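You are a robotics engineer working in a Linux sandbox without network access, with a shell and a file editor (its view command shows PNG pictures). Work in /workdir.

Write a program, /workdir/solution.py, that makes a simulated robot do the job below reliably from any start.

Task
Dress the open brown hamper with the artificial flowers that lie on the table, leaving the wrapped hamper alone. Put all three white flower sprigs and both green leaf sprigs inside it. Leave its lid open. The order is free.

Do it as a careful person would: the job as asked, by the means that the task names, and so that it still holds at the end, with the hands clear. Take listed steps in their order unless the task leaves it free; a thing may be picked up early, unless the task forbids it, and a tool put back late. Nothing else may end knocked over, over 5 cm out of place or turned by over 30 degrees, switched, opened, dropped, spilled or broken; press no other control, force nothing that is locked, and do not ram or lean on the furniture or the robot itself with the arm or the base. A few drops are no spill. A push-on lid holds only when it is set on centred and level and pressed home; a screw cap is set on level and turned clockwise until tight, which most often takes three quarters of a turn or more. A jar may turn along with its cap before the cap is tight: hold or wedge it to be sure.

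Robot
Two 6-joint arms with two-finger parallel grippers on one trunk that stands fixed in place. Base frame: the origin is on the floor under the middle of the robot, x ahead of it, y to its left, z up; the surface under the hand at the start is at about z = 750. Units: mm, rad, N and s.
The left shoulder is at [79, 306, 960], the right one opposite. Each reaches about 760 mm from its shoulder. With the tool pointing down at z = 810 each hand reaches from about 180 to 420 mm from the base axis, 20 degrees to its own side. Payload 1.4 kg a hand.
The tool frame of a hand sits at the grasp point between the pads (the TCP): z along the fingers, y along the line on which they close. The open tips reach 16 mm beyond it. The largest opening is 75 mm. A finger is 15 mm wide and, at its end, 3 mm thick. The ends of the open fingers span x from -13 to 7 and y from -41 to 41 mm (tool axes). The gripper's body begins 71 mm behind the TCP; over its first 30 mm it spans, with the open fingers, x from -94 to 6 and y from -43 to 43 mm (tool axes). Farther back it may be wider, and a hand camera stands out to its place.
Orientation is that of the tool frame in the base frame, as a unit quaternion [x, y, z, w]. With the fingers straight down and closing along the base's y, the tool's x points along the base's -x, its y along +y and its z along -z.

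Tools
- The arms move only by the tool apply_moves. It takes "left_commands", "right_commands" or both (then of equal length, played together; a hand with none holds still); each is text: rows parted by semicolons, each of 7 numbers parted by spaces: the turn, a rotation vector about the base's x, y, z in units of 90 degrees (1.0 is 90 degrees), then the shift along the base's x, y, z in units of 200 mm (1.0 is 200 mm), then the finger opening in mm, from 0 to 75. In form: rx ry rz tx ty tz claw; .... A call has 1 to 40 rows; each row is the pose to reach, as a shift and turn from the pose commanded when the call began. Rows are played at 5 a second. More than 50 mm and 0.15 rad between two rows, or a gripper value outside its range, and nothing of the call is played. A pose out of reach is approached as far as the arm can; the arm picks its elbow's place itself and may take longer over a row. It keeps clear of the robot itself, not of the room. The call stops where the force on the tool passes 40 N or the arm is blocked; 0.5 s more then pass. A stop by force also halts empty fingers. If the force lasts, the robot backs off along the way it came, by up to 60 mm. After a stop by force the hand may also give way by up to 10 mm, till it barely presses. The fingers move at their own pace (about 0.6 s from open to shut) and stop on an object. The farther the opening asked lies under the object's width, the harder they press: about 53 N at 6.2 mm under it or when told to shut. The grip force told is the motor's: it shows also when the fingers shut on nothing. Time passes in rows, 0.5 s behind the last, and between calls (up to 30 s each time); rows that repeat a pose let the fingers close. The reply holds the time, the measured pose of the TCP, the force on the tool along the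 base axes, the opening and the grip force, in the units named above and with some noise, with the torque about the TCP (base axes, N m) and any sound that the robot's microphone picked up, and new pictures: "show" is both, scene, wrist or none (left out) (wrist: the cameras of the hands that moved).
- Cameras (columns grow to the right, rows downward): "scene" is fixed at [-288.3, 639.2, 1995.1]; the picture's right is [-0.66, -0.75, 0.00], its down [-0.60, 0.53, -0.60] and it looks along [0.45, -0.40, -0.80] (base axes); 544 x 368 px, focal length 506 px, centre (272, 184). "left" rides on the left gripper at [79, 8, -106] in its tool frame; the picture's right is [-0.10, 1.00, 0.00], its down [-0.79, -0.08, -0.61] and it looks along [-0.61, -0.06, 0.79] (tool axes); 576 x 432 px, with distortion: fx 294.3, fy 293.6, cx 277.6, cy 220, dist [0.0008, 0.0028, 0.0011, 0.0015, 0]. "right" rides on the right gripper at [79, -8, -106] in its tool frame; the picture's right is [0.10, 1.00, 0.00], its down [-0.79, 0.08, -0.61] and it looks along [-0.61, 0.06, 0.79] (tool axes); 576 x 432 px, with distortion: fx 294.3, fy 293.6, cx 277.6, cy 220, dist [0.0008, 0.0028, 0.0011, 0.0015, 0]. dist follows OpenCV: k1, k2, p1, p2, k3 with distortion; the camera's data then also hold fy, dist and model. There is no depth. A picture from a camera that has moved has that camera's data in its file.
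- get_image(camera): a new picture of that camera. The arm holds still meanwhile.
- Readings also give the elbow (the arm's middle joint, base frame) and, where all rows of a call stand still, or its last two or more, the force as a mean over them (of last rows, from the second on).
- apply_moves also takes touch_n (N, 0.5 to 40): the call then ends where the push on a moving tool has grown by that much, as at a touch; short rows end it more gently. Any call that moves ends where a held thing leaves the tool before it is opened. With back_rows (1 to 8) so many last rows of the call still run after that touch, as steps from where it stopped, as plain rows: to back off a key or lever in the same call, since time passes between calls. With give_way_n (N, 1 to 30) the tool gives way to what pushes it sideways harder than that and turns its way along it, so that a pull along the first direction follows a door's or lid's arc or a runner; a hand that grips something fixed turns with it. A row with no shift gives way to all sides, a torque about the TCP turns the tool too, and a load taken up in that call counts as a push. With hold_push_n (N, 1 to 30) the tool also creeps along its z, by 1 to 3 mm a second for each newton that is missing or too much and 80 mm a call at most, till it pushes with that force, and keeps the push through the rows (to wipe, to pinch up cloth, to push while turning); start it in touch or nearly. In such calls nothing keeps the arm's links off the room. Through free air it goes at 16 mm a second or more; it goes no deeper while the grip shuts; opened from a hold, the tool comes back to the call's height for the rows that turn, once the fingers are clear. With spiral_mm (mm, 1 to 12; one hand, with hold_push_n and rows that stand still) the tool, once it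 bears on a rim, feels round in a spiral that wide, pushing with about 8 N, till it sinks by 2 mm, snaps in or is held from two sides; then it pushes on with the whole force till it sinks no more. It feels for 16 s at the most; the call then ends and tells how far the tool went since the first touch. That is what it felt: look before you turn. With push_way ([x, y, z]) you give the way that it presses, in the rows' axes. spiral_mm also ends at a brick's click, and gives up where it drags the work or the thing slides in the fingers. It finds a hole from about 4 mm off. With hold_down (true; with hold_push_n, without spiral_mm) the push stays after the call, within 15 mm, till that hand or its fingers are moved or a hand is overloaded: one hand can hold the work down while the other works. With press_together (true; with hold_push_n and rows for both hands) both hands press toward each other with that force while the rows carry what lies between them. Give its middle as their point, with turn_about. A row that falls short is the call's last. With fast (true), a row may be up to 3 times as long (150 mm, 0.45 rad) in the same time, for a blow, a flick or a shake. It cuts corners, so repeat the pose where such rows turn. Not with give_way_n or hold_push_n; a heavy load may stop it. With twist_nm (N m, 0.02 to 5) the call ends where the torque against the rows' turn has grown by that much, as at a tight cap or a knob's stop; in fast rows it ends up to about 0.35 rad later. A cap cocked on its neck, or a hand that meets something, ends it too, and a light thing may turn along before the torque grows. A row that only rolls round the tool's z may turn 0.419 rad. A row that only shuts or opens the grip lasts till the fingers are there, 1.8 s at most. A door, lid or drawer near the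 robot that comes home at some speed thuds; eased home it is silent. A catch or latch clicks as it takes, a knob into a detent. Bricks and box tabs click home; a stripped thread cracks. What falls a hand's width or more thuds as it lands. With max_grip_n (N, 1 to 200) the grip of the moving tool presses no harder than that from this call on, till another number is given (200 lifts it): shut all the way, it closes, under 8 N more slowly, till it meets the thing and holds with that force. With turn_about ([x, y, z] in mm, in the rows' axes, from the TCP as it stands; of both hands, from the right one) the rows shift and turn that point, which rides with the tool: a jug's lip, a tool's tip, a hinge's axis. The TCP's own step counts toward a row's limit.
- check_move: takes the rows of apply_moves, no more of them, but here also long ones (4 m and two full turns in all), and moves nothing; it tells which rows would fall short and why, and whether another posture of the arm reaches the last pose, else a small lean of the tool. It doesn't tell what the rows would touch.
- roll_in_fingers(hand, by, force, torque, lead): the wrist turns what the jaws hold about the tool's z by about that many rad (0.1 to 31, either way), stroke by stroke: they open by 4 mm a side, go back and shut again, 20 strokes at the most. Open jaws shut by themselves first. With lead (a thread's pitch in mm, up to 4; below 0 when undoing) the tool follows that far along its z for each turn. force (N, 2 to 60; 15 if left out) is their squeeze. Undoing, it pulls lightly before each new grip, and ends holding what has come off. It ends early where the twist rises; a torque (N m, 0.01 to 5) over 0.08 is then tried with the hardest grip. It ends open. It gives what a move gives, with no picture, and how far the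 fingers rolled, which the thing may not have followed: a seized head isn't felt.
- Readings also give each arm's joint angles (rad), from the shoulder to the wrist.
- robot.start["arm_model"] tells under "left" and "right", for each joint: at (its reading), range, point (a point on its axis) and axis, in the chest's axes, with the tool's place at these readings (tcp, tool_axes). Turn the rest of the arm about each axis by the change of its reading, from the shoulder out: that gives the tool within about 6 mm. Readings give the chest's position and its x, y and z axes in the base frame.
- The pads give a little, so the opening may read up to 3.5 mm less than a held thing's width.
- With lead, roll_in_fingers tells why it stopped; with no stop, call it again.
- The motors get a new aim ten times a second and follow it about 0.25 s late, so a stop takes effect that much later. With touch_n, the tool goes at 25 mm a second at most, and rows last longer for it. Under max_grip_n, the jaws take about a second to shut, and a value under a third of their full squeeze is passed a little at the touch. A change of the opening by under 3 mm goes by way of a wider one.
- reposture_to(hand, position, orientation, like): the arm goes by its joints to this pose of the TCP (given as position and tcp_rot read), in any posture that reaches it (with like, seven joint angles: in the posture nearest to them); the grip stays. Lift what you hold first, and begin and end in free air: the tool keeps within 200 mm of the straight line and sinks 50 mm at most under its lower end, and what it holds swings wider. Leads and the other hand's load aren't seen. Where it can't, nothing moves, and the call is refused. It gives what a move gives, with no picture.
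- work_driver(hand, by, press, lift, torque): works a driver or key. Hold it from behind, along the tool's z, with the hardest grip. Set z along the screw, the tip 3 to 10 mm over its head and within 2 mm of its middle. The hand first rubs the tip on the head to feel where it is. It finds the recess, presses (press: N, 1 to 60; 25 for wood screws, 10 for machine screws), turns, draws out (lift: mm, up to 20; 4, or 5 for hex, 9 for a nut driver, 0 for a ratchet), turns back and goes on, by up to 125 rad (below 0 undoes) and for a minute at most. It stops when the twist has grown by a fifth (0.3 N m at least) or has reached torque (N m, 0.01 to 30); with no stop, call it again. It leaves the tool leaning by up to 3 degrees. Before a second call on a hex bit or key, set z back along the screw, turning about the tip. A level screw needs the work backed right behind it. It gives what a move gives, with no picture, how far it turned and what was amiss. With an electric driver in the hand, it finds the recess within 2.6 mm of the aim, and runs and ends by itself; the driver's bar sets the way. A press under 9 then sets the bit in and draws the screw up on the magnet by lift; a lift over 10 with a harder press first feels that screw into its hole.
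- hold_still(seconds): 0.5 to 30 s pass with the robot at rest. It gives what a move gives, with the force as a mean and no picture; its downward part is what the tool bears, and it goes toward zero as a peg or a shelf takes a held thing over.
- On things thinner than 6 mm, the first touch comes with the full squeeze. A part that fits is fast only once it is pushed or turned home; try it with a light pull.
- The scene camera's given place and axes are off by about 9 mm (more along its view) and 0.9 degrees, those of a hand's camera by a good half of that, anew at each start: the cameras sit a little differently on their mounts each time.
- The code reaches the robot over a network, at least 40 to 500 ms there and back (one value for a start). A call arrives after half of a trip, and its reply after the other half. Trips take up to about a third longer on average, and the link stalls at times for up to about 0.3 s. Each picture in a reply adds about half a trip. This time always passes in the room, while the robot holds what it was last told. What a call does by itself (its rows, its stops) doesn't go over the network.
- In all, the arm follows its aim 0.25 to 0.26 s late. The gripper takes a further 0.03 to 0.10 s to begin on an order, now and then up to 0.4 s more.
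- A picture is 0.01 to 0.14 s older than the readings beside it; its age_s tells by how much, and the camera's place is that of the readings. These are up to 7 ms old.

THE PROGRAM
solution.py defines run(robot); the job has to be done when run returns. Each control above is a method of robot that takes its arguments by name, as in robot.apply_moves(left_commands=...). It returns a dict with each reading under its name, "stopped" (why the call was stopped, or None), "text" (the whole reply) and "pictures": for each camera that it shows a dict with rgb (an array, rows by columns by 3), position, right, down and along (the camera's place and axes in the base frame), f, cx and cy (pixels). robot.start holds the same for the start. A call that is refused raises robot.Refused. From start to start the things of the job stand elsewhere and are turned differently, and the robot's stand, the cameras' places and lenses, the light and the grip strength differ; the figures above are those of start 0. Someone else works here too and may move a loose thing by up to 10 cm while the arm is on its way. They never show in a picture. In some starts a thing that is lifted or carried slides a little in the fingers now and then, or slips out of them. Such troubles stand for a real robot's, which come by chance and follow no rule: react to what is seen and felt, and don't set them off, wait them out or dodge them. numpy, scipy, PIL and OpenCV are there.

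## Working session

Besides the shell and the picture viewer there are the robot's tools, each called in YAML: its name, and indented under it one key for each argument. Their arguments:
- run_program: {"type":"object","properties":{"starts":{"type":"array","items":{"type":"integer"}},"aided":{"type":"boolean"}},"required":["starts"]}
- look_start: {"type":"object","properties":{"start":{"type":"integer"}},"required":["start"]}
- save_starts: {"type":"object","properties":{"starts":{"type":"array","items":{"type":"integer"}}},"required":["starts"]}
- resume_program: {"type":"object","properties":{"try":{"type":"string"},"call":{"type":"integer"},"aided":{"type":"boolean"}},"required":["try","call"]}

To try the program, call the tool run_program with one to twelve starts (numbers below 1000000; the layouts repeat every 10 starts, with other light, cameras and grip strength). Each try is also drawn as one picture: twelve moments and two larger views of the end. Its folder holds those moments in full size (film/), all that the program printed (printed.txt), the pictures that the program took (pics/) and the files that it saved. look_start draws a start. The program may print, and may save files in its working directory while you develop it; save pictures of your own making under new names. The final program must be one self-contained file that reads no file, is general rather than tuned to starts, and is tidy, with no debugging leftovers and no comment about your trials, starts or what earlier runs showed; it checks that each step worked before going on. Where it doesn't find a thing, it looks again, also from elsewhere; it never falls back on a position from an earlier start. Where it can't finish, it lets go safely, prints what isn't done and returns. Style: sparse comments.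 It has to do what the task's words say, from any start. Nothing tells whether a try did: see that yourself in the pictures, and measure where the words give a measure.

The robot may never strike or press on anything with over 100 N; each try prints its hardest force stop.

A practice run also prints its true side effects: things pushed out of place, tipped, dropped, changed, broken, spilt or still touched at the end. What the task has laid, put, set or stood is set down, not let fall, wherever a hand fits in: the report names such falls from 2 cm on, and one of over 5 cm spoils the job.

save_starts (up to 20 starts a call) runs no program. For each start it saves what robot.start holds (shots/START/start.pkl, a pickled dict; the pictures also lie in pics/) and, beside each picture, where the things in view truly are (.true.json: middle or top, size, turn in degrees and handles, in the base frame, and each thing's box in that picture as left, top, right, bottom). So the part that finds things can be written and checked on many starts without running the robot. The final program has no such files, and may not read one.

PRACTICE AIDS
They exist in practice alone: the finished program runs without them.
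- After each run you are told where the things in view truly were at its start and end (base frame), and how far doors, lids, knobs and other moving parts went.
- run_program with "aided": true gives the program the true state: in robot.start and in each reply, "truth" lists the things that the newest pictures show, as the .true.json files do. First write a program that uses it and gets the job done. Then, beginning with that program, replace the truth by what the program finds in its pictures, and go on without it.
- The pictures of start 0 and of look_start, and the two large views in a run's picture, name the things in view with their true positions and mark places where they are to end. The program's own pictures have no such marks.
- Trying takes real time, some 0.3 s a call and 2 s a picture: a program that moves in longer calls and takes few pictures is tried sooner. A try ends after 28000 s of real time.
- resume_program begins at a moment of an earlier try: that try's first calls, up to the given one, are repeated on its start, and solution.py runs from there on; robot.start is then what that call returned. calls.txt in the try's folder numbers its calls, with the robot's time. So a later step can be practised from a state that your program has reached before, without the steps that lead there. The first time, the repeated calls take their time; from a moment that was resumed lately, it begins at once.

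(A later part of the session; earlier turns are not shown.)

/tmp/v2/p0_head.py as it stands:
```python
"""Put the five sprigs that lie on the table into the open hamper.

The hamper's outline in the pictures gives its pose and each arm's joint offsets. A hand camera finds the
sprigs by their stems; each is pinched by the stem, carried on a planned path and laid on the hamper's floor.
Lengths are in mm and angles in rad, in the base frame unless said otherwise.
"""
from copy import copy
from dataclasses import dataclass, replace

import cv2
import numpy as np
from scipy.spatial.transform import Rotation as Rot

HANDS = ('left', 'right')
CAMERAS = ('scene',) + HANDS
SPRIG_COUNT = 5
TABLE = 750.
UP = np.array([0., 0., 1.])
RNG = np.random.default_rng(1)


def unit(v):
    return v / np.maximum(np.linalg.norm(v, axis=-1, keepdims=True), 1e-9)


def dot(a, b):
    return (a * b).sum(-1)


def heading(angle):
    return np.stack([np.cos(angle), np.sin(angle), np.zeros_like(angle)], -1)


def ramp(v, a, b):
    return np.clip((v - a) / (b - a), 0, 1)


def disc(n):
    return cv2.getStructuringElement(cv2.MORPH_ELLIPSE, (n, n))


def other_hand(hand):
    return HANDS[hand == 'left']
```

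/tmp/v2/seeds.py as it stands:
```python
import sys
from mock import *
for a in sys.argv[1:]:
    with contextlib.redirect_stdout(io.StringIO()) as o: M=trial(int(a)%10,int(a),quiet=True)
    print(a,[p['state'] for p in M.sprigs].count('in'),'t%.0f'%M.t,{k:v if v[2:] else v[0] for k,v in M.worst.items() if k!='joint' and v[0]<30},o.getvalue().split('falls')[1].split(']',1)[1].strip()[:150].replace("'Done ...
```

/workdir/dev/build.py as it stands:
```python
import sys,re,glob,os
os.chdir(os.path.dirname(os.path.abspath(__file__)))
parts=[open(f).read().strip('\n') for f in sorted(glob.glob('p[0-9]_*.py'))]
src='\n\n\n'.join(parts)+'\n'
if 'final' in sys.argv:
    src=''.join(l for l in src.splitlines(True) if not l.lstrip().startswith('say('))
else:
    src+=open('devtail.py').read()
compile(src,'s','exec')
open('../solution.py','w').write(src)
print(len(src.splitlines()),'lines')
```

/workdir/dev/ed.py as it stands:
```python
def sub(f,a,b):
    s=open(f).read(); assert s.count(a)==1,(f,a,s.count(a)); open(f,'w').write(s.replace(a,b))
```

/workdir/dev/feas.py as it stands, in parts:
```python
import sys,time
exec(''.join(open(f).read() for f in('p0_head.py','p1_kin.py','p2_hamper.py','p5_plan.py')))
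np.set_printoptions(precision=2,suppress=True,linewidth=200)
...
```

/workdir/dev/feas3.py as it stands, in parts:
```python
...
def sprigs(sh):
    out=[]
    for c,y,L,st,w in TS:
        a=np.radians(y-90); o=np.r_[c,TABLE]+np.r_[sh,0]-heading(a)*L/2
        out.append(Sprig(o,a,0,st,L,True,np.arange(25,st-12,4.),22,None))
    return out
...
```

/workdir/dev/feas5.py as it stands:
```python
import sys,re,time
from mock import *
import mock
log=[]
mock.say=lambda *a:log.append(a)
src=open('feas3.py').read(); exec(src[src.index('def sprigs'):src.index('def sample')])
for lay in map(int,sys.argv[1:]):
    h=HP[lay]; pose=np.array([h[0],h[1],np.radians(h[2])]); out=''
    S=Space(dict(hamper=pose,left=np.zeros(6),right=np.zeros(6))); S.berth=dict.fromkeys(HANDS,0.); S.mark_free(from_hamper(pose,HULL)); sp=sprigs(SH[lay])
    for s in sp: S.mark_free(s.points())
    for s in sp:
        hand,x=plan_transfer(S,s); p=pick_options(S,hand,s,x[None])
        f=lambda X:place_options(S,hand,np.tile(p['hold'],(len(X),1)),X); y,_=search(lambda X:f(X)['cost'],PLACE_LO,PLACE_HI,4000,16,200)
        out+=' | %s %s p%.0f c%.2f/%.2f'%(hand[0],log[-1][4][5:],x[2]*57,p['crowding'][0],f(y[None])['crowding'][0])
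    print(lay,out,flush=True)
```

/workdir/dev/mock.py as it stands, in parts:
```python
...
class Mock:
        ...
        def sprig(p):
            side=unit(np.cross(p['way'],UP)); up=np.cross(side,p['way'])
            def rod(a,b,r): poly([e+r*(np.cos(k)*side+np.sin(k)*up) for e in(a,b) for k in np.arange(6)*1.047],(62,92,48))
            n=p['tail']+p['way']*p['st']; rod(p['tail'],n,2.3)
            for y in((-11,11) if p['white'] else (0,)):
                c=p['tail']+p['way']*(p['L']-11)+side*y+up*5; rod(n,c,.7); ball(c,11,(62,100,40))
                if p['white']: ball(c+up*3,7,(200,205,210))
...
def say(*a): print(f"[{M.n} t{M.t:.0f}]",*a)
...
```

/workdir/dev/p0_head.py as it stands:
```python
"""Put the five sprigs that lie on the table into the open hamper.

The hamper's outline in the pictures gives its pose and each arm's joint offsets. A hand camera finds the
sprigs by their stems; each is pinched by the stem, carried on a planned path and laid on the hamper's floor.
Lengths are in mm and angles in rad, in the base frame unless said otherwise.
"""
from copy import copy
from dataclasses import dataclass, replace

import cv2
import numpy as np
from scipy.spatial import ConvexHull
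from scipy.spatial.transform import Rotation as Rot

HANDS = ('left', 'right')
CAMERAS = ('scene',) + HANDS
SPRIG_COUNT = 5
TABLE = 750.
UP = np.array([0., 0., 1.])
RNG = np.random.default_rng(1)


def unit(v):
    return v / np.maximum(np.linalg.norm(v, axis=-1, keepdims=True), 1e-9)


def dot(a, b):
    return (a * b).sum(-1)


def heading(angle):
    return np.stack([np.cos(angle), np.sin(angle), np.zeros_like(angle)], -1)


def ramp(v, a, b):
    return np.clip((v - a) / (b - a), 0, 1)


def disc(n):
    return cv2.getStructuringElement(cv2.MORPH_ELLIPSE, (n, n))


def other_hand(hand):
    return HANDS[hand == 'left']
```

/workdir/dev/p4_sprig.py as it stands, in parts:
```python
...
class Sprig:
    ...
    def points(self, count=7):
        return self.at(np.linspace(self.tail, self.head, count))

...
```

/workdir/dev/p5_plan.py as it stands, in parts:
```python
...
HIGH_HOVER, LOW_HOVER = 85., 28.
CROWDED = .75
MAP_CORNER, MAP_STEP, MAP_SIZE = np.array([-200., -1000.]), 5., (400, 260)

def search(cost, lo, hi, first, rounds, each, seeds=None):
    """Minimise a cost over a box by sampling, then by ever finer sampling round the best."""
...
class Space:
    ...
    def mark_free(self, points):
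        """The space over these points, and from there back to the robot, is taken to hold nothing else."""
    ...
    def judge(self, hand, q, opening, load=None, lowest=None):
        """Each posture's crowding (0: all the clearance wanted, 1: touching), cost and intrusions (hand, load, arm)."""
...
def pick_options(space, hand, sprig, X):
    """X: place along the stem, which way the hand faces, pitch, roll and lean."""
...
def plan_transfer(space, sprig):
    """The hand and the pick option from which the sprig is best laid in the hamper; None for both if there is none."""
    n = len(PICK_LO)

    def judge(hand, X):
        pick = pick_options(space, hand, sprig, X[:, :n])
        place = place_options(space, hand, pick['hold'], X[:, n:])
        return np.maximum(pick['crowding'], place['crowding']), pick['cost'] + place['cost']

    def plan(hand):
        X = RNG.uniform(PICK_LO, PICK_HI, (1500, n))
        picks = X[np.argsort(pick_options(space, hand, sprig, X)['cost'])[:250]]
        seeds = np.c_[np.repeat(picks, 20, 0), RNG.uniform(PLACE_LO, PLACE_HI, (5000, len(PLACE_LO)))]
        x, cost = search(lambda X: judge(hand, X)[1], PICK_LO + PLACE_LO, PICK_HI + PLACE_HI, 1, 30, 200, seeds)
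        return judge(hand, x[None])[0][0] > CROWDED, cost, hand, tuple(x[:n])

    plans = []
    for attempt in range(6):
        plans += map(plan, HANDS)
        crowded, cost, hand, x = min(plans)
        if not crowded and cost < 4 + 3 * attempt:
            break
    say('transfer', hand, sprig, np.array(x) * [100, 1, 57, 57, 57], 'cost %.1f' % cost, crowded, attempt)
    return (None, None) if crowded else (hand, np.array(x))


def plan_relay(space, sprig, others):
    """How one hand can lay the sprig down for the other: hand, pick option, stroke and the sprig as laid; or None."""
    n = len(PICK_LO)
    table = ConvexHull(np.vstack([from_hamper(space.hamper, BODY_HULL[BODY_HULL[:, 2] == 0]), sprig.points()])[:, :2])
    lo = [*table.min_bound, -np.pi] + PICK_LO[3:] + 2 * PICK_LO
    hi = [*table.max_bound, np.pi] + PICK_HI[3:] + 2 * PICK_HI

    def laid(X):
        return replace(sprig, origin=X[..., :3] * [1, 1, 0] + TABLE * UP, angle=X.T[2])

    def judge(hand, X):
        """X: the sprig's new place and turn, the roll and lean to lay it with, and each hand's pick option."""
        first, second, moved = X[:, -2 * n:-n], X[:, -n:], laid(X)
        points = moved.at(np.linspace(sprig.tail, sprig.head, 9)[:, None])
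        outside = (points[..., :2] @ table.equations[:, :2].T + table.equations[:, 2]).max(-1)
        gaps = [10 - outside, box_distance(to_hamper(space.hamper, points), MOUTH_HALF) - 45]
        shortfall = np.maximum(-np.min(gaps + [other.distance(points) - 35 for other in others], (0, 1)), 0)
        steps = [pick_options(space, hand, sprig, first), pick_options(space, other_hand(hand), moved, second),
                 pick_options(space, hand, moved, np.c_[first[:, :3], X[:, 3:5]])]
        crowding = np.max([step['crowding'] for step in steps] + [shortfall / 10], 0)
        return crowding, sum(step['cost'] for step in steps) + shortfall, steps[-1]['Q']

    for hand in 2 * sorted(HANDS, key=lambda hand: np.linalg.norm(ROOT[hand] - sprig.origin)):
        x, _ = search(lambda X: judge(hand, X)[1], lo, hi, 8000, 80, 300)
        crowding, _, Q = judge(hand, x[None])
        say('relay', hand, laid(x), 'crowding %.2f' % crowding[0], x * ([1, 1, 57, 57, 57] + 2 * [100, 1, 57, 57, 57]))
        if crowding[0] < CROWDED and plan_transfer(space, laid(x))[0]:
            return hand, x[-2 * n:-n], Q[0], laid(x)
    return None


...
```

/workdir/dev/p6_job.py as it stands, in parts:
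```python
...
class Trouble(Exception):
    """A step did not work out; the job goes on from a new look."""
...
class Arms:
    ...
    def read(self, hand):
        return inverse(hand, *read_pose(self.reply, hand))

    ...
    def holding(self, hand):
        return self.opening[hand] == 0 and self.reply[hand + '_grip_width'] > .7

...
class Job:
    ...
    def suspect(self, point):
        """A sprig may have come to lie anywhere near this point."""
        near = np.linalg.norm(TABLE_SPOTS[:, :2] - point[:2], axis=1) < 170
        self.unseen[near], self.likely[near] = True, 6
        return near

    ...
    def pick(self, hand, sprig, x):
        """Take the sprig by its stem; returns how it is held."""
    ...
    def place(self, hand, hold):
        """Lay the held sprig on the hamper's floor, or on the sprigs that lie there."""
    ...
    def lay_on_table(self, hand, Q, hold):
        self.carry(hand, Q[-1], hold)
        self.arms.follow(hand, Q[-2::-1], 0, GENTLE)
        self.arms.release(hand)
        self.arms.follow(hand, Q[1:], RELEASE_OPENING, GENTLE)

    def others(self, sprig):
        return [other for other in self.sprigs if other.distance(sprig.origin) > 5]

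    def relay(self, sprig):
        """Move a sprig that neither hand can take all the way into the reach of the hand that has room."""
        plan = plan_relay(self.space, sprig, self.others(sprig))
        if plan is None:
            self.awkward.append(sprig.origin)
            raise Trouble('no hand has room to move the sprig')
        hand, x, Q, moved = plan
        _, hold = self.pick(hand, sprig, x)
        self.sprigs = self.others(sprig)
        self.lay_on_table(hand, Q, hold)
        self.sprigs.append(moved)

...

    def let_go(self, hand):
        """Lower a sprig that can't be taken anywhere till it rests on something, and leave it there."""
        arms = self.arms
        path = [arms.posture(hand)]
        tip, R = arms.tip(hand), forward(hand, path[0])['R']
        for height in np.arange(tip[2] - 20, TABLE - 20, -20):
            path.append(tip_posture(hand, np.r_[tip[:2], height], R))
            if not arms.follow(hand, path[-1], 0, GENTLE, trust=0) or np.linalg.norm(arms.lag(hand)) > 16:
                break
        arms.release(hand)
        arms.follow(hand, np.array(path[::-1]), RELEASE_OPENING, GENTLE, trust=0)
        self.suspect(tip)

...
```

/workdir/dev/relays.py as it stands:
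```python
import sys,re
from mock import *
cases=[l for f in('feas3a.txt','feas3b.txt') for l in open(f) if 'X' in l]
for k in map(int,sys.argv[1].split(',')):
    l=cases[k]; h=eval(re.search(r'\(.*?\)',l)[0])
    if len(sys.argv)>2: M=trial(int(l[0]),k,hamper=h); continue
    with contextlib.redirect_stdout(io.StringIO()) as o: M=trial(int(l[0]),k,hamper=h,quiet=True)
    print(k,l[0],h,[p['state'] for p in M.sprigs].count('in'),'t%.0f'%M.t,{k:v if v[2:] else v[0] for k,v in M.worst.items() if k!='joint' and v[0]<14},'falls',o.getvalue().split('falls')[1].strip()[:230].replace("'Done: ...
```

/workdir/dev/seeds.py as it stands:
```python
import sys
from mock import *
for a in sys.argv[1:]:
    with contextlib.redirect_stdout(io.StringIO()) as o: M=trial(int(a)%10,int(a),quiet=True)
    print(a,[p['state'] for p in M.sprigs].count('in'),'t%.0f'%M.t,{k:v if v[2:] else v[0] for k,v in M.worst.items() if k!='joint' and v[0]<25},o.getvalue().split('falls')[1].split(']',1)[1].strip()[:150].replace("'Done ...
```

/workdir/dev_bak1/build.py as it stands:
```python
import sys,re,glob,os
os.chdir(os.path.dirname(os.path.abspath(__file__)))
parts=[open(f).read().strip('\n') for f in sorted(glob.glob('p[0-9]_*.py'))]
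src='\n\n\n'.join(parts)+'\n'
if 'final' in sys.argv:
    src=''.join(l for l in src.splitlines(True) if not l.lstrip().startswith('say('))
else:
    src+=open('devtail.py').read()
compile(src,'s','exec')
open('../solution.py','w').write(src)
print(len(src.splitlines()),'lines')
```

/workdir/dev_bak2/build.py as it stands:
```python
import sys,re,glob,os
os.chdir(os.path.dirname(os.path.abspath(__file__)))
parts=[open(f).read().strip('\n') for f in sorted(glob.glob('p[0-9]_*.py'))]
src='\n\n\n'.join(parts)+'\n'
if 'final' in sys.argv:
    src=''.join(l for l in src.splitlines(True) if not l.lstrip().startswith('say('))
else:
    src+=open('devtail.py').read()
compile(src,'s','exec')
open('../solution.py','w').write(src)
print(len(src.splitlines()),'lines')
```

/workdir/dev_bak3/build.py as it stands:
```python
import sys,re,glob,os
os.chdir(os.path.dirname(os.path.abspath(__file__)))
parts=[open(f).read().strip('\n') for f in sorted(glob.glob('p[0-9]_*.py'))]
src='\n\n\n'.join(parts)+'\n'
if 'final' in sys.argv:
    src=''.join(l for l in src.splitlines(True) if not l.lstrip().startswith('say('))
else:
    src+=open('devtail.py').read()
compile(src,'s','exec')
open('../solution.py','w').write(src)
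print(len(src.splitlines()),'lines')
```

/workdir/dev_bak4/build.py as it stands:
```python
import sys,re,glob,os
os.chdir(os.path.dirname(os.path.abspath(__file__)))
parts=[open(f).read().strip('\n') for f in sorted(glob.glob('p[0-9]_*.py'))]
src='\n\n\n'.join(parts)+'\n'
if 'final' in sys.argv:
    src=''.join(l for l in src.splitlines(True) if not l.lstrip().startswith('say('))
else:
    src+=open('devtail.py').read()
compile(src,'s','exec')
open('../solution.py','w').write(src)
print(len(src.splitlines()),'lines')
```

```bash
cd /workdir/dev; export OMP_NUM_THREADS=1; python3 - <<'E'
from ed import sub
sub('p5_plan.py','''    """The hand and the pick option from which the sprig is best laid in the hamper; None for both if there is none."""''','''    """Cost, hand and pick option of the best way to lay the sprig in the hamper; an endless cost if it has no room."""''')
sub('p5_plan.py','''    return (None, None) if crowded else (hand, np.array(x))''','''    return np.inf if crowded else cost, hand, np.array(x)''')
sub('p5_plan.py','''def plan_relay(space, sprig, others):
    """How one hand can lay the sprig down for the other: hand, pick option, stroke and the sprig as laid; or None."""
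''','''def plan_relay(space, sprig, others, budget):
    """How one hand can lay the sprig down for the other, with neither hand's part costing more than the budget.

    Returns the first hand, its pick option, its stroke down to the table and the sprig as laid there, or None.
    """
''')
sub('p5_plan.py','''        steps = [pick_options(space, hand, sprig, first), pick_options(space, other_hand(hand), moved, second),
                 pick_options(space, hand, moved, np.c_[first[:, :3], X[:, 3:5]])]
        crowding = np.max([step['crowding'] for step in steps] + [shortfall / 10], 0)
        return crowding, sum(step['cost'] for step in steps) + shortfall, steps[-1]['Q']
''','''        pick, onward = pick_options(space, hand, sprig, first), pick_options(space, other_hand(hand), moved, second)
        lay = pick_options(space, hand, moved, np.c_[first[:, :3], X[:, 3:5]])
        crowded = np.max([pick['crowding'], lay['crowding'], onward['crowding'], shortfall / 10], 0) > CROWDED
        cost = 2 * pick['cost'] + lay['cost'] + onward['cost'] + shortfall
        return cost, np.where(crowded, np.inf, np.maximum(pick['cost'], lay['cost'])), lay['Q']
''')
sub('p5_plan.py','''        x, _ = search(lambda X: judge(hand, X)[1], lo, hi, 8000, 80, 300)
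        crowding, _, Q = judge(hand, x[None])
        say('relay', hand, laid(x), 'crowding %.2f' % crowding[0], x''','''        x, _ = search(lambda X: judge(hand, X)[0], lo, hi, 8000, 80, 300)
        _, (first_part,), (Q,) = judge(hand, x[None])
        say('relay', hand, laid(x), 'first %.1f' % first_part, x''')
sub('p5_plan.py','''        if crowding[0] < CROWDED and plan_transfer(space, laid(x))[0]:
            return hand, x[-2 * n:-n], Q[0], laid(x)''','''        if first_part < budget and plan_transfer(space, laid(x))[0] < budget:
            return hand, x[-2 * n:-n], Q, laid(x)''')
sub('p5_plan.py','''CROWDED = .75
''','''CROWDED, COSTLY = .75, 13.
''')
s=open('p6_job.py').read()
a,b=s.index('    def relay(self'),s.index('    def let_go')
s=s[:a]+'''    def relay(self, sprig, hand, x, Q, moved):
        _, hold = self.pick(hand, sprig, x)
        self.sprigs = self.others(sprig)
        self.lay_on_table(hand, Q, hold)
        self.sprigs.append(moved)

    def deliver(self, sprig, hand, x):
        Q, hold = self.pick(hand, sprig, x)
        self.sprigs = self.others(sprig)
        try:
            self.place(hand, hold)
        except Trouble:
            self.suspect(sprig.origin)
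            if self.arms.holding(hand):
                self.lay_on_table(hand, Q, hold)
            raise

    def transfer(self, sprig):
        """Take the sprig to the hamper or, where no one hand does that well, into the other hand's reach."""
        self.space.mark_free(sprig.points())
        cost, hand, x = plan_transfer(self.space, sprig)
        if cost > COSTLY and (plan := plan_relay(self.space, sprig, self.others(sprig), cost - 3)):
            self.relay(sprig, *plan)
        elif cost < np.inf:
            self.deliver(sprig, hand, x)
        else:
            self.awkward.append(sprig.origin)
            raise Trouble('no hand has room to move the sprig')

'''+s[b:]
open('p6_job.py','w').write(s)
E
sed -i 's/hand,x=plan_transfer(S,s)/c,hand,x=plan_transfer(S,s); hand=hand if c<1e9 else None/' feas3.py feas5.py
nohup python3 relays.py 4,5,6,2,7,8,9,10,11,12,13,14,15,16,0,1,3 > /tmp/relays.txt 2>&1 &
sleep 570; cut -c1-330 /tmp/relays.txt
```

```text
4 6 (525, 129, 63) 5 t430 {'wall': 13} falls [0, 8, 8, 5, 5, 7, 6, 11] []
5 3 (400, 187, 53) 5 t397 {'wall': 8, 'lid': (2, 18, 'r25', 'place/hover/travel', '[ 311  147 1083]')} falls [2, 5, 2, 3, 7, 14, 28] ['no room for the hand in the hamper', ]
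```

```bash
cd /workdir/dev; cmp ../solution.py final_v5.txt && echo "solution.py = final v5"; pgrep -af "relays.py" | cut -c1-40; cut -c1-330 /tmp/relays.txt
```

```text
solution.py = final v5
4 6 (525, 129, 63) 5 t430 {'wall': 13} falls [0, 8, 8, 5, 5, 7, 6, 11] []
5 3 (400, 187, 53) 5 t397 {'wall': 8, 'lid': (2, 18, 'r25', 'place/hover/travel', '[ 311  147 1083]')} falls [2, 5, 2, 3, 7, 14, 28] ['no room for the hand in the hamper', ]
6 1 (421, 121, 48) 5 t412 {'wall': 8, 'lid': (6, 91, 'l29', 'pick', '[ 176   97 1115]')} falls [0, 9, 4, 5, 3, 22, 6, 8] ['no hand has room to move the sprig', ]
2 1 (450, 50, 40) 5 t406 {'wall': 5, 'lid': (7, 97, 'r32', 'place', '[ 366  -91 1105]')} falls [1, 7, 4, 10, 3, 42, 5] []
7 6 (550, 129, 6) 5 t394 {'wall': 4} falls [24, 5, 17, 8, 19, 34, 13] []
```

```bash
while pgrep -f "relays.py 4,5" >/dev/null; do sleep 10; done; cut -c1-330 /tmp/relays.txt | tail -n +6
```

```text
Still running in the background as job /tmp/bash_jobs.1000/bee239db5a20 (pid 11567).
```

```bash
cut -c1-330 /tmp/relays.txt | tail -n +6; pgrep -f "python3.13 relays.py"
```

```text
8 6 (522, 106, 46) 5 t444 {'wall': 12} falls [0, 6, 8, 7, 2, 6, 8, 13] []
9 6 (495, 131, 73) 5 t425 {'wall': 8, 'lid': (12, 55, 'r24', 'lay_on_table', '[356 -26 931]')} falls [1, 6, 2, 3, 4, 14, 6, 5] ['no hand has room to move the sprig', ]
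10 7 (461, 68, 50) 5 t435 {'wall': 9} falls [0, 4, 2, 4, 9, 2, 5, 7] ['no hand has room to move the sprig', ]
11 8 (442, 86, 46) 5 t436 {'wall': 4, 'lid': (5, 71, 'r32', 'place', '[ 364  -67 1102]')} falls [9, 5, 11, 24, 2, 10, 3, 6] []
12 8 (408, 125, 52) 5 t416 {'wall': 8, 'lid': (10, 62, 'l29', 'pick', '[ 172  100 1122]')} falls [0, 3, 2, 12, 3, 10, 5, 4] ['no hand has room to move the sprig', ]
13 5 (491, 103, 53) 5 t463 {'wall': 8, 'lid': (10, 32, 'l24', 'pick', '[308   0 929]')} falls [4, 5, 4, 14, 3, 14, 6, 5] ['no hand has room to move the sprig', 'no hand has room to move the sprig', ]
14 1 (420, 108, 46) 5 t396 {'wall': 4, 'lid': (13, 25, 'l29', 'pick', '[ 154   42 1028]')} falls [4, 4, 0, 7, 3, 3, 2, 10] []
15 5 (548, 51, 68) 5 t457 {'wall': 5} falls [13, 28, 7, 13, 2, 9, 5, 16] ['no hand has room to move the sprig', 'no hand has room to move the sprig', 'no hand has room to move the sprig', ]
11525
```

```bash
cd /workdir/dev; cat > force_relay.py <<'E'
_place = place_options
def place_options(space, hand, *a):
    o = _place(space, hand, *a)
    if hand == 'right': o['crowding'] = o['crowding'] + 2; o['cost'] = o['cost'] + 100
    return o
E
python3 build.py; cat force_relay.py >> ../solution.py
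```

```text
1533 lines
```

run_program:
  starts: [51003,55445]
  aided: true

```text
start 51003: the program ran to its end; ended at 485 s after 116 calls; force stops 0; side effects: none; picture: runs/038_start51003/film.png
truly, at the start (base frame, mm): white flower sprig middle [428.0, 450.0, 757.0], turned 48.0 degrees; brown hamper middle [453.0, 121.0, 812.0], turned 93.0 degrees; white flower sprig middle [450.0, 402.0, 755.0], turned -90.0 degrees; white flower sprig middle [390.0, -202.0, 757.0], turned -3.0 degrees; leaf sprig middle [406.0, -100.0, 755.0], turned -90.0 degrees; leaf sprig middle [469.0, -239.0, 756.0], turned 4.0 degrees; tea tin middle [545.0, -420.0, 806.0], turned -90.0 degrees; lid middle [545.0, -505.0, 849.0], turned -90.0 degrees; large brocade gift tub middle [654.0, -258.0, 900.0], turned 7.0 degrees; orange marmalade jar middle [545.0, -505.0, 801.0], turned -90.0 degrees; lemon tart box middle [653.0, -204.0, 887.0], turned 5.0 degrees; sponge middle [570.0, 610.0, 766.0]; brown hamper lid middle [460.0, -13.0, 971.0], turned to 110.0 degrees (shut 0.0, open 110.0); prayer mat case middle [655.0, -111.0, 954.0], turned 21.0 degrees; lid middle [545.0, -590.0, 842.0], turned -90.0 degrees; honey jar middle [545.0, -590.0, 798.0], turned -90.0 degrees
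truly, at the end (base frame, mm): white flower sprig middle [448.0, 153.0, 765.0], turned 92.0 degrees; brown hamper middle [453.0, 121.0, 812.0], turned 93.0 degrees; white flower sprig middle [488.0, 112.0, 768.0], turned -85.0 degrees; white flower sprig middle [468.0, 128.0, 764.0], turned 108.0 degrees; leaf sprig middle [498.0, 97.0, 762.0], turned -116.0 degrees; leaf sprig middle [471.0, 136.0, 765.0], turned -47.0 degrees; tea tin lid middle [545.0, -420.0, 857.0], turned -90.0 degrees; lid middle [545.0, -505.0, 849.0], turned -90.0 degrees; lid middle [545.0, -590.0, 842.0], turned -90.0 degrees; tea tin middle [545.0, -420.0, 806.0], turned -90.0 degrees; orange marmalade jar middle [545.0, -505.0, 801.0], turned -90.0 degrees; honey jar middle [545.0, -590.0, 798.0], turned -90.0 degrees
truly, parts that move: brown hamper lid turns from 0 (shut) to 110 (open) degrees: 110 at the start, 110 to 110 on the way, 110 at the end; spray bottle trigger turns from 0 (shut) to 20 (open) degrees: -0 at the start, -0 to -0 on the way, -0 at the end; packed hamper lid turns from 0 (shut) to 110 (open) degrees: 109.5 at the start, 109.5 to 109.5 on the way, 109.5 at the end
Done: the sprigs are in the hamper

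start 55445: the program ran to its end; ended at 522 s after 130 calls; force stops 0; side effects: none; picture: runs/038_start55445/film.png
truly, at the start (base frame, mm): white flower sprig middle [528.0, 400.0, 757.0], turned 48.0 degrees; brown hamper middle [467.0, 49.0, 812.0], turned -145.0 degrees; white flower sprig middle [550.0, 352.0, 755.0], turned -90.0 degrees; white flower sprig middle [490.0, -252.0, 757.0], turned -3.0 degrees; leaf sprig middle [506.0, -150.0, 755.0], turned -90.0 degrees; leaf sprig middle [569.0, -289.0, 756.0], turned 4.0 degrees; tea tin lid middle [645.0, -470.0, 857.0], turned -90.0 degrees; tea tin middle [645.0, -470.0, 806.0], turned -90.0 degrees; large brocade gift tub middle [754.0, -308.0, 900.0], turned 7.0 degrees; lid middle [645.0, -555.0, 849.0], turned -90.0 degrees; lemon tart box middle [753.0, -254.0, 887.0], turned 5.0 degrees; sponge middle [670.0, 560.0, 766.0]; orange marmalade jar middle [645.0, -555.0, 801.0], turned -90.0 degrees; prayer mat case middle [755.0, -161.0, 954.0], turned 21.0 degrees; honey jar middle [645.0, -640.0, 798.0], turned -90.0 degrees; shrink film middle [826.0, -211.0, 903.0]
truly, at the end (base frame, mm): white flower sprig middle [495.0, 38.0, 764.0], turned 33.0 degrees; brown hamper middle [467.0, 49.0, 812.0], turned -145.0 degrees; white flower sprig middle [486.0, 17.0, 775.0], turned -127.0 degrees; white flower sprig middle [470.0, 47.0, 764.0], turned 24.0 degrees; leaf sprig middle [459.0, 40.0, 762.0], turned -147.0 degrees; leaf sprig middle [465.0, 30.0, 776.0], turned -160.0 degrees
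truly, parts that move: brown hamper lid turns from 0 (shut) to 110 (open) degrees: 110 at the start, 110 to 110 on the way, 110 at the end; packed hamper lid turns from 0 (shut) to 110 (open) degrees: 109.5 at the start, 109.5 to 109.5 on the way, 109.5 at the end; spray bottle trigger turns from 0 (shut) to 20 (open) degrees: -0 at the start, -0 to -0 on the way, -0 at the end
Done: the sprigs are in the hamper
```

```bash
cd /workdir/dev; cp final_v5.txt ../solution.py; cut -c1-250 /tmp/relays.txt | tail -n 4; for s in 51003 55445; do grep -h "relay\|transfer\|grip\|STOP\|SOUND" ../runs/038_start$s/say.txt | cut -c1-105 | sed 's/ r22//; s/st[0-9]* //'; echo; done; python3 clear.py ../runs/038_start51003 ../runs/038_start55445 | cut -c1-400
```

```text
16 5 (546, 45, 59) 5 t497 {'wall': 9, 'lid': (11, 11, 'r5', 'pick/travel', '[ 506 -173  965]')} falls [1, 12, 3, 6, 3, 2, 21, 14, 31] []
0 3 (439, 150, 50) 5 t360 {'wall': 7, 'lid': (12, 39, 'l29', 'pick', '[ 191  111 1120]')} falls [6, 8, 5, 6, 2, 10] ['the left camera could not make out the hamper', ]
1 6 (497, 99, 59) 5 t452 {'wall': 8} falls [1, 5, 4, 10, 3, 6, 4, 6] []
3 6 (530, 50, 22) 5 t468 {'wall': 9, 'lid': (7, 65, 'l24', 'pick', '[326 -26 927]')} falls [5, 14, 0, 7, 3, 15, 7, 16] ['no hand has room to move the sprig', 'no hand has room to move the sprig', 'no hand has room to move the sprig', 'no hand has roo
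[9 t48] transfer left <[ 383. -204.] a270 L177 W> [73.5  0.4 19.8 20.3  2. ] cost 5.8 False 1
[18 t89] grip 2.3 [ 0.6 -5.6 -0.7]
[30 t134] transfer left <[ 471. -232.] a274 L221 W> [20.5  0.3 14.8 31.4  1.2] cost 35.6 True 5
[30 t134] relay right <[ 420. -227.] a112 L221 W> first 4.0 [ 438.1 -270.4  111.8   -5.6    2.1
[30 t134] transfer left <[ 420. -227.] a112 L221 W> [62.9  1.4 35.  22.8  2.2] cost 12.2 False 
[35 t169] grip 2.6 [-3.9  0.3 -0.6]
[43 t196] transfer left <[ 423. -231.] a111 L211 W> [66.9  1.4 34.9 23.4  1.8] cost 12.5 False 
[52 t236] grip 2.3 [ 0.4 -0.7 -1.9]
[64 t279] transfer left <[404. -90.] a180 L171 W> [88.   1.2 38.2 14.   1.2] cost 13.0 False 3
[73 t323] grip 2.3 [ 0.1 -1.6 -5.3]
[86 t385] transfer left <[433. 460.] a317 L195 W> [78.3  0.6  1.5 11.9  1.1] cost 1.8 False 0
[91 t400] grip 2.6 [ 3.2  1.7 -3.1]
[101 t436] transfer left <[439. 411.] a180 L159 W> [72.5  1.8 12.9  2.5  3.7] cost 0.9 False 0
[106 t451] grip 2.6 [ 2.8 -6.2 -3. ]

[9 t51] transfer left <[ 489. -251.] a269 L183 W> [ 0.   0.3 35.7 11.2  5.4] cost 37.6 True 5
[9 t51] relay right <[377. -79.] a108 L183 W> first inf [ 385.6 -105.1  107.9    4.2    0.1   6
[9 t51] relay left <[ 456. -269.] a291 L183 W> first inf [ 446.4 -243.1  -68.5    0.4    1.9   
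[9 t51] relay right <[ 453. -270.] a289 L183 W> first 0.0 [ 443.7 -243.9  -70.9   -0.     0.1  
[9 t51] transfer left <[ 453. -270.] a289 L183 W> [ 7.   1.  31.   8.1  3.2] cost 10.1 False 3
[14 t92] grip 2.6 [ 3.3  0.7 -0.4]
[21 t107] transfer left <[ 510. -151.] a179 L170 W> [99.7  1.2 45.6  4.2  8.2] cost 29.0 True 5
[21 t107] relay right <[400. -86.] a117 L170 W> first 3.3 [405.  -96.7 116.   17.    0.   99.8 
[21 t107] transfer left <[400. -86.] a117 L170 W> [49.3  1.4 13.  13.5  1.3] cost 2.3 False 0
[26 t138] grip 2.3 [-1.3 -2.2 -2.4]
[33 t157] transfer left <[397. -93.] a116 L171 W> [58.1  1.6 11.6 11.7  2.4] cost 1.7 False 0
[41 t190] grip 2.3 [ 2.7 -3.5 -0.6]
[52 t228] transfer left <[ 453. -272.] a291 L180 W> [ 0.   0.5 30.1  7.3  3.3] cost 10.0 False 
[61 t266] grip 2.3 [ 0.8 -1.5 -2.6]
[69 t292] transfer left <[548. 390.] a318 L160 W> [79.2  0.   7.5 11.2  0.8] cost 2.0 False 0
[74 t309] grip 2.6 [-2.3 -2.2 -2.4]
[83 t340] transfer left <[558. 340.] a179 L150 W> [82.8  1.  17.2 -0.8  1.8] cost 1.2 False 0
[88 t357] grip 2.3 [ 2.8  1.3 -1.8]
[100 t400] transfer right <[ 584. -296.] a274 L218 W> [ 71.5   1.9   3.3 -13.6   1.4] cost 104.
[100 t400] relay right <[ 461. -174.] a117 L218 W> first 3.8 [ 472.9 -197.9  116.3    3.8    2.
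[100 t400] transfer left <[ 461. -174.] a117 L218 W> [49.8  1.2 36.6 10.9  1.9] cost 7.3 False 
[105 t435] grip 2.6 [11.5  0.3 -0.9]
[113 t457] transfer left <[ 467. -170.] a118 L239 W> [58.3  1.5 36.9 13.5  2.5] cost 8.7 False 
[121 t492] grip 2.3 [-1.9  2.  -1.1]

038_start51003 50l:22(row 4/10 b31 z1018) 51l:24(row 0/1 b32 z1020) 52l:24(row 0/3 b32 z1020) 53l:25(row 0/10 b32 z1024) 56l:25(row 10/11 b24 z907) 57l:19(row 2/7 b24 z882) 60l:20(row 2/12 b24 z892) 69l:9(row 20/22 b5 z959) 70l:18(row 0/9 b8 z971) 71l:24(row 4/10 b31 z1043)
038_start55445 
```

```bash
cd /workdir/dev; export OMP_NUM_THREADS=1; python3 - <<'E'
from ed import sub
sub('p0_head.py',"""laid on the hamper's floor.
""","""laid on the hamper's floor.
Where the lid bars the arm that reaches a sprig, that arm first lays it down for the other one.
""")
sub('p5_plan.py','''    """Cost, hand and pick option of the best way to lay the sprig in the hamper; an endless cost if it has no room."""''','''    """Cost, hand and pick option of the best way to lay the sprig in the hamper; the cost is inf without room."""''')
E
python3 build.py final; python3 lint.py; awk 'length>120' ../solution.py | wc -l; cp ../solution.py final_v6.txt; cp final_v5.txt ../solution.py; diff final_v5.txt final_v6.txt | grep '^[<>]' | cut -c1-125; timeout 400 python3 seeds.py 3 7 4
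```

```text
1489 lines
once: ['__getitem__'] ['MORPH_ELLIPSE', 'INTER_AREA', 'WARP_INVERSE_MAP']
attrs set()
blank runs 0 lines 1489
0
> Where the lid bars the arm that reaches a sprig, that arm first lays it down for the other one.
> from scipy.spatial import ConvexHull
< CROWDED = .75
> CROWDED, COSTLY = .75, 13.
< PICK_LO, PICK_HI = [0, 0, -.3, -.55, 0], [1, 1.999, .8, .55, .2]
> PICK_LO, PICK_HI, PICK_LEEWAY = [0, 0, -.3, -.55, 0], [1, 1.999, .8, .55, .2], [.1, 0, .1, .1, .1]
> def adjust_pick(space, hand, sprig, x):
>     """The pick option as it is or, if the latest look leaves it no room, the best one close to it."""
>     if pick_options(space, hand, sprig, x[None])['crowding'][0] < CROWDED:
>         return x
>     lo, hi = np.maximum(x - PICK_LEEWAY, PICK_LO), np.minimum(x + PICK_LEEWAY, PICK_HI)
>     return search(lambda X: pick_options(space, hand, sprig, X)['cost'], lo, hi, 300, 8, 60)[0]
> 
> 
<     """The hand and the pick option from which the sprig is best laid in the hamper; None for both if there is none."""
>     """Cost, hand and pick option of the best way to lay the sprig in the hamper; the cost is inf without room."""
<     return (None, None) if crowded else (hand, np.array(x))
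>     return np.inf if crowded else cost, hand, np.array(x)
> 
> 
> def plan_relay(space, sprig, others, budget):
>     """How one hand can lay the sprig down for the other, with neither hand's part costing more than the budget.
> 
>     Returns the first hand, its pick option, its stroke down to the table and the sprig as laid there, or None.
>     """
>     n = len(PICK_LO)
>     table = ConvexHull(np.vstack([from_hamper(space.hamper, BODY_HULL[BODY_HULL[:, 2] == 0]), sprig.points()])[:, :2])
>     lo = [*table.min_bound, -np.pi] + PICK_LO[3:] + 2 * PICK_LO
>     hi = [*table.max_bound, np.pi] + PICK_HI[3:] + 2 * PICK_HI
> 
>     def laid(X):
>         return replace(sprig, origin=X[..., :3] * [1, 1, 0] + TABLE * UP, angle=X.T[2])
> 
>     def judge(hand, X):
>         """X: the sprig's new place and turn, the roll and lean to lay it with, and each hand's pick option."""
>         first, second, moved = X[:, -2 * n:-n], X[:, -n:], laid(X)
>         points = moved.at(np.linspace(sprig.tail, sprig.head, 9)[:, None])
>         outside = (points[..., :2] @ table.equations[:, :2].T + table.equations[:, 2]).max(-1)
>         gaps = [10 - outside, box_distance(to_hamper(space.hamper, points), MOUTH_HALF) - 45]
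>         shortfall = np.maximum(-np.min(gaps + [other.distance(points) - 35 for other in others], (0, 1)), 0)
>         pick, onward = pick_options(space, hand, sprig, first), pick_options(space, other_hand(hand), moved, second)
>         lay = pick_options(space, hand, moved, np.c_[first[:, :3], X[:, 3:5]])
>         crowded = np.max([pick['crowding'], lay['crowding'], onward['crowding'], shortfall / 10], 0) > CROWDED
>         cost = 2 * pick['cost'] + lay['cost'] + onward['cost'] + shortfall
>         return cost, np.where(crowded, np.inf, np.maximum(pick['cost'], lay['cost'])), lay['Q']
> 
>     for hand in 2 * sorted(HANDS, key=lambda hand: np.linalg.norm(ROOT[hand] - sprig.origin)):
>         x, _ = search(lambda X: judge(hand, X)[0], lo, hi, 8000, 80, 300)
>         _, (first_part,), (Q,) = judge(hand, x[None])
>         if first_part < budget and plan_transfer(space, laid(x))[0] < budget:
>             return hand, x[-2 * n:-n], Q, laid(x)
>     return None
>             x[:] = adjust_pick(self.space, hand, sprig, x)
<         def seen_again(tolerance):
>         def seen_again(tolerance, may_hide=False):
<             if again is None:
>             if again is None and not may_hide:
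<             return again
>             return again or sprig
<             sprig = seen_again(12)
>             sprig = seen_again(12, may_hide=x[2] > .5)  # seen from so low down, the head can cover the stem
<     def put_back(self, hand, Q, hold):
>     def lay_on_table(self, hand, Q, hold):
<     def transfer(self, sprig):
<         self.space.mark_free(sprig.points())
<         hand, x = plan_transfer(self.space, sprig)
<         if hand is None:
<             self.awkward.append(sprig.origin)
<             raise Trouble('no hand has room to move the sprig')
>     def others(self, sprig):
>         return [other for other in self.sprigs if other.distance(sprig.origin) > 5]
> 
>     def relay(self, sprig, hand, x, Q, moved):
>         _, hold = self.pick(hand, sprig, x)
>         self.sprigs = self.others(sprig)
>         self.lay_on_table(hand, Q, hold)
>         self.sprigs.append(moved)
> 
>     def deliver(self, sprig, hand, x):
<         self.sprigs = [other for other in self.sprigs if other.distance(sprig.origin) > 5]
>         self.sprigs = self.others(sprig)
<                 self.put_back(hand, Q, hold)
>                 self.lay_on_table(hand, Q, hold)
>     def transfer(self, sprig):
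>         """Take the sprig to the hamper or, where no one hand does that well, into the other hand's reach."""
>         self.space.mark_free(sprig.points())
>         cost, hand, x = plan_transfer(self.space, sprig)
>         if cost > COSTLY and (plan := plan_relay(self.space, sprig, self.others(sprig), cost - 3)):
>             self.relay(sprig, *plan)
>         elif cost < np.inf:
>             self.deliver(sprig, hand, x)
>         else:
>             self.awkward.append(sprig.origin)
>             raise Trouble('no hand has room to move the sprig')
> 
<         while self.blocked < 2 and (sprig := self.find_next()):
>         for _ in range(3 * SPRIG_COUNT):
>             if self.blocked > 1 or (sprig := self.find_next()) is None:
>                 return
3 5 t288 {'wall': 10, 'lid': (18, 50, 'r33', 'place', '[ 284  -23 1092]')} []
7 5 t290 {'self': 21, 'wall': 11, 'lid': (18, 47, 'l32', 'pick', '[ 411  345 1088]')} []
4 5 t297 {'wall': 12, 'lid': 23, 'organiser': (7, 62, 'l26', 'pick', '[579 302 950]')} []
```

```bash
cd /workdir/dev; cp final_v6.txt ../solution.py
```

```text
(no output)
```

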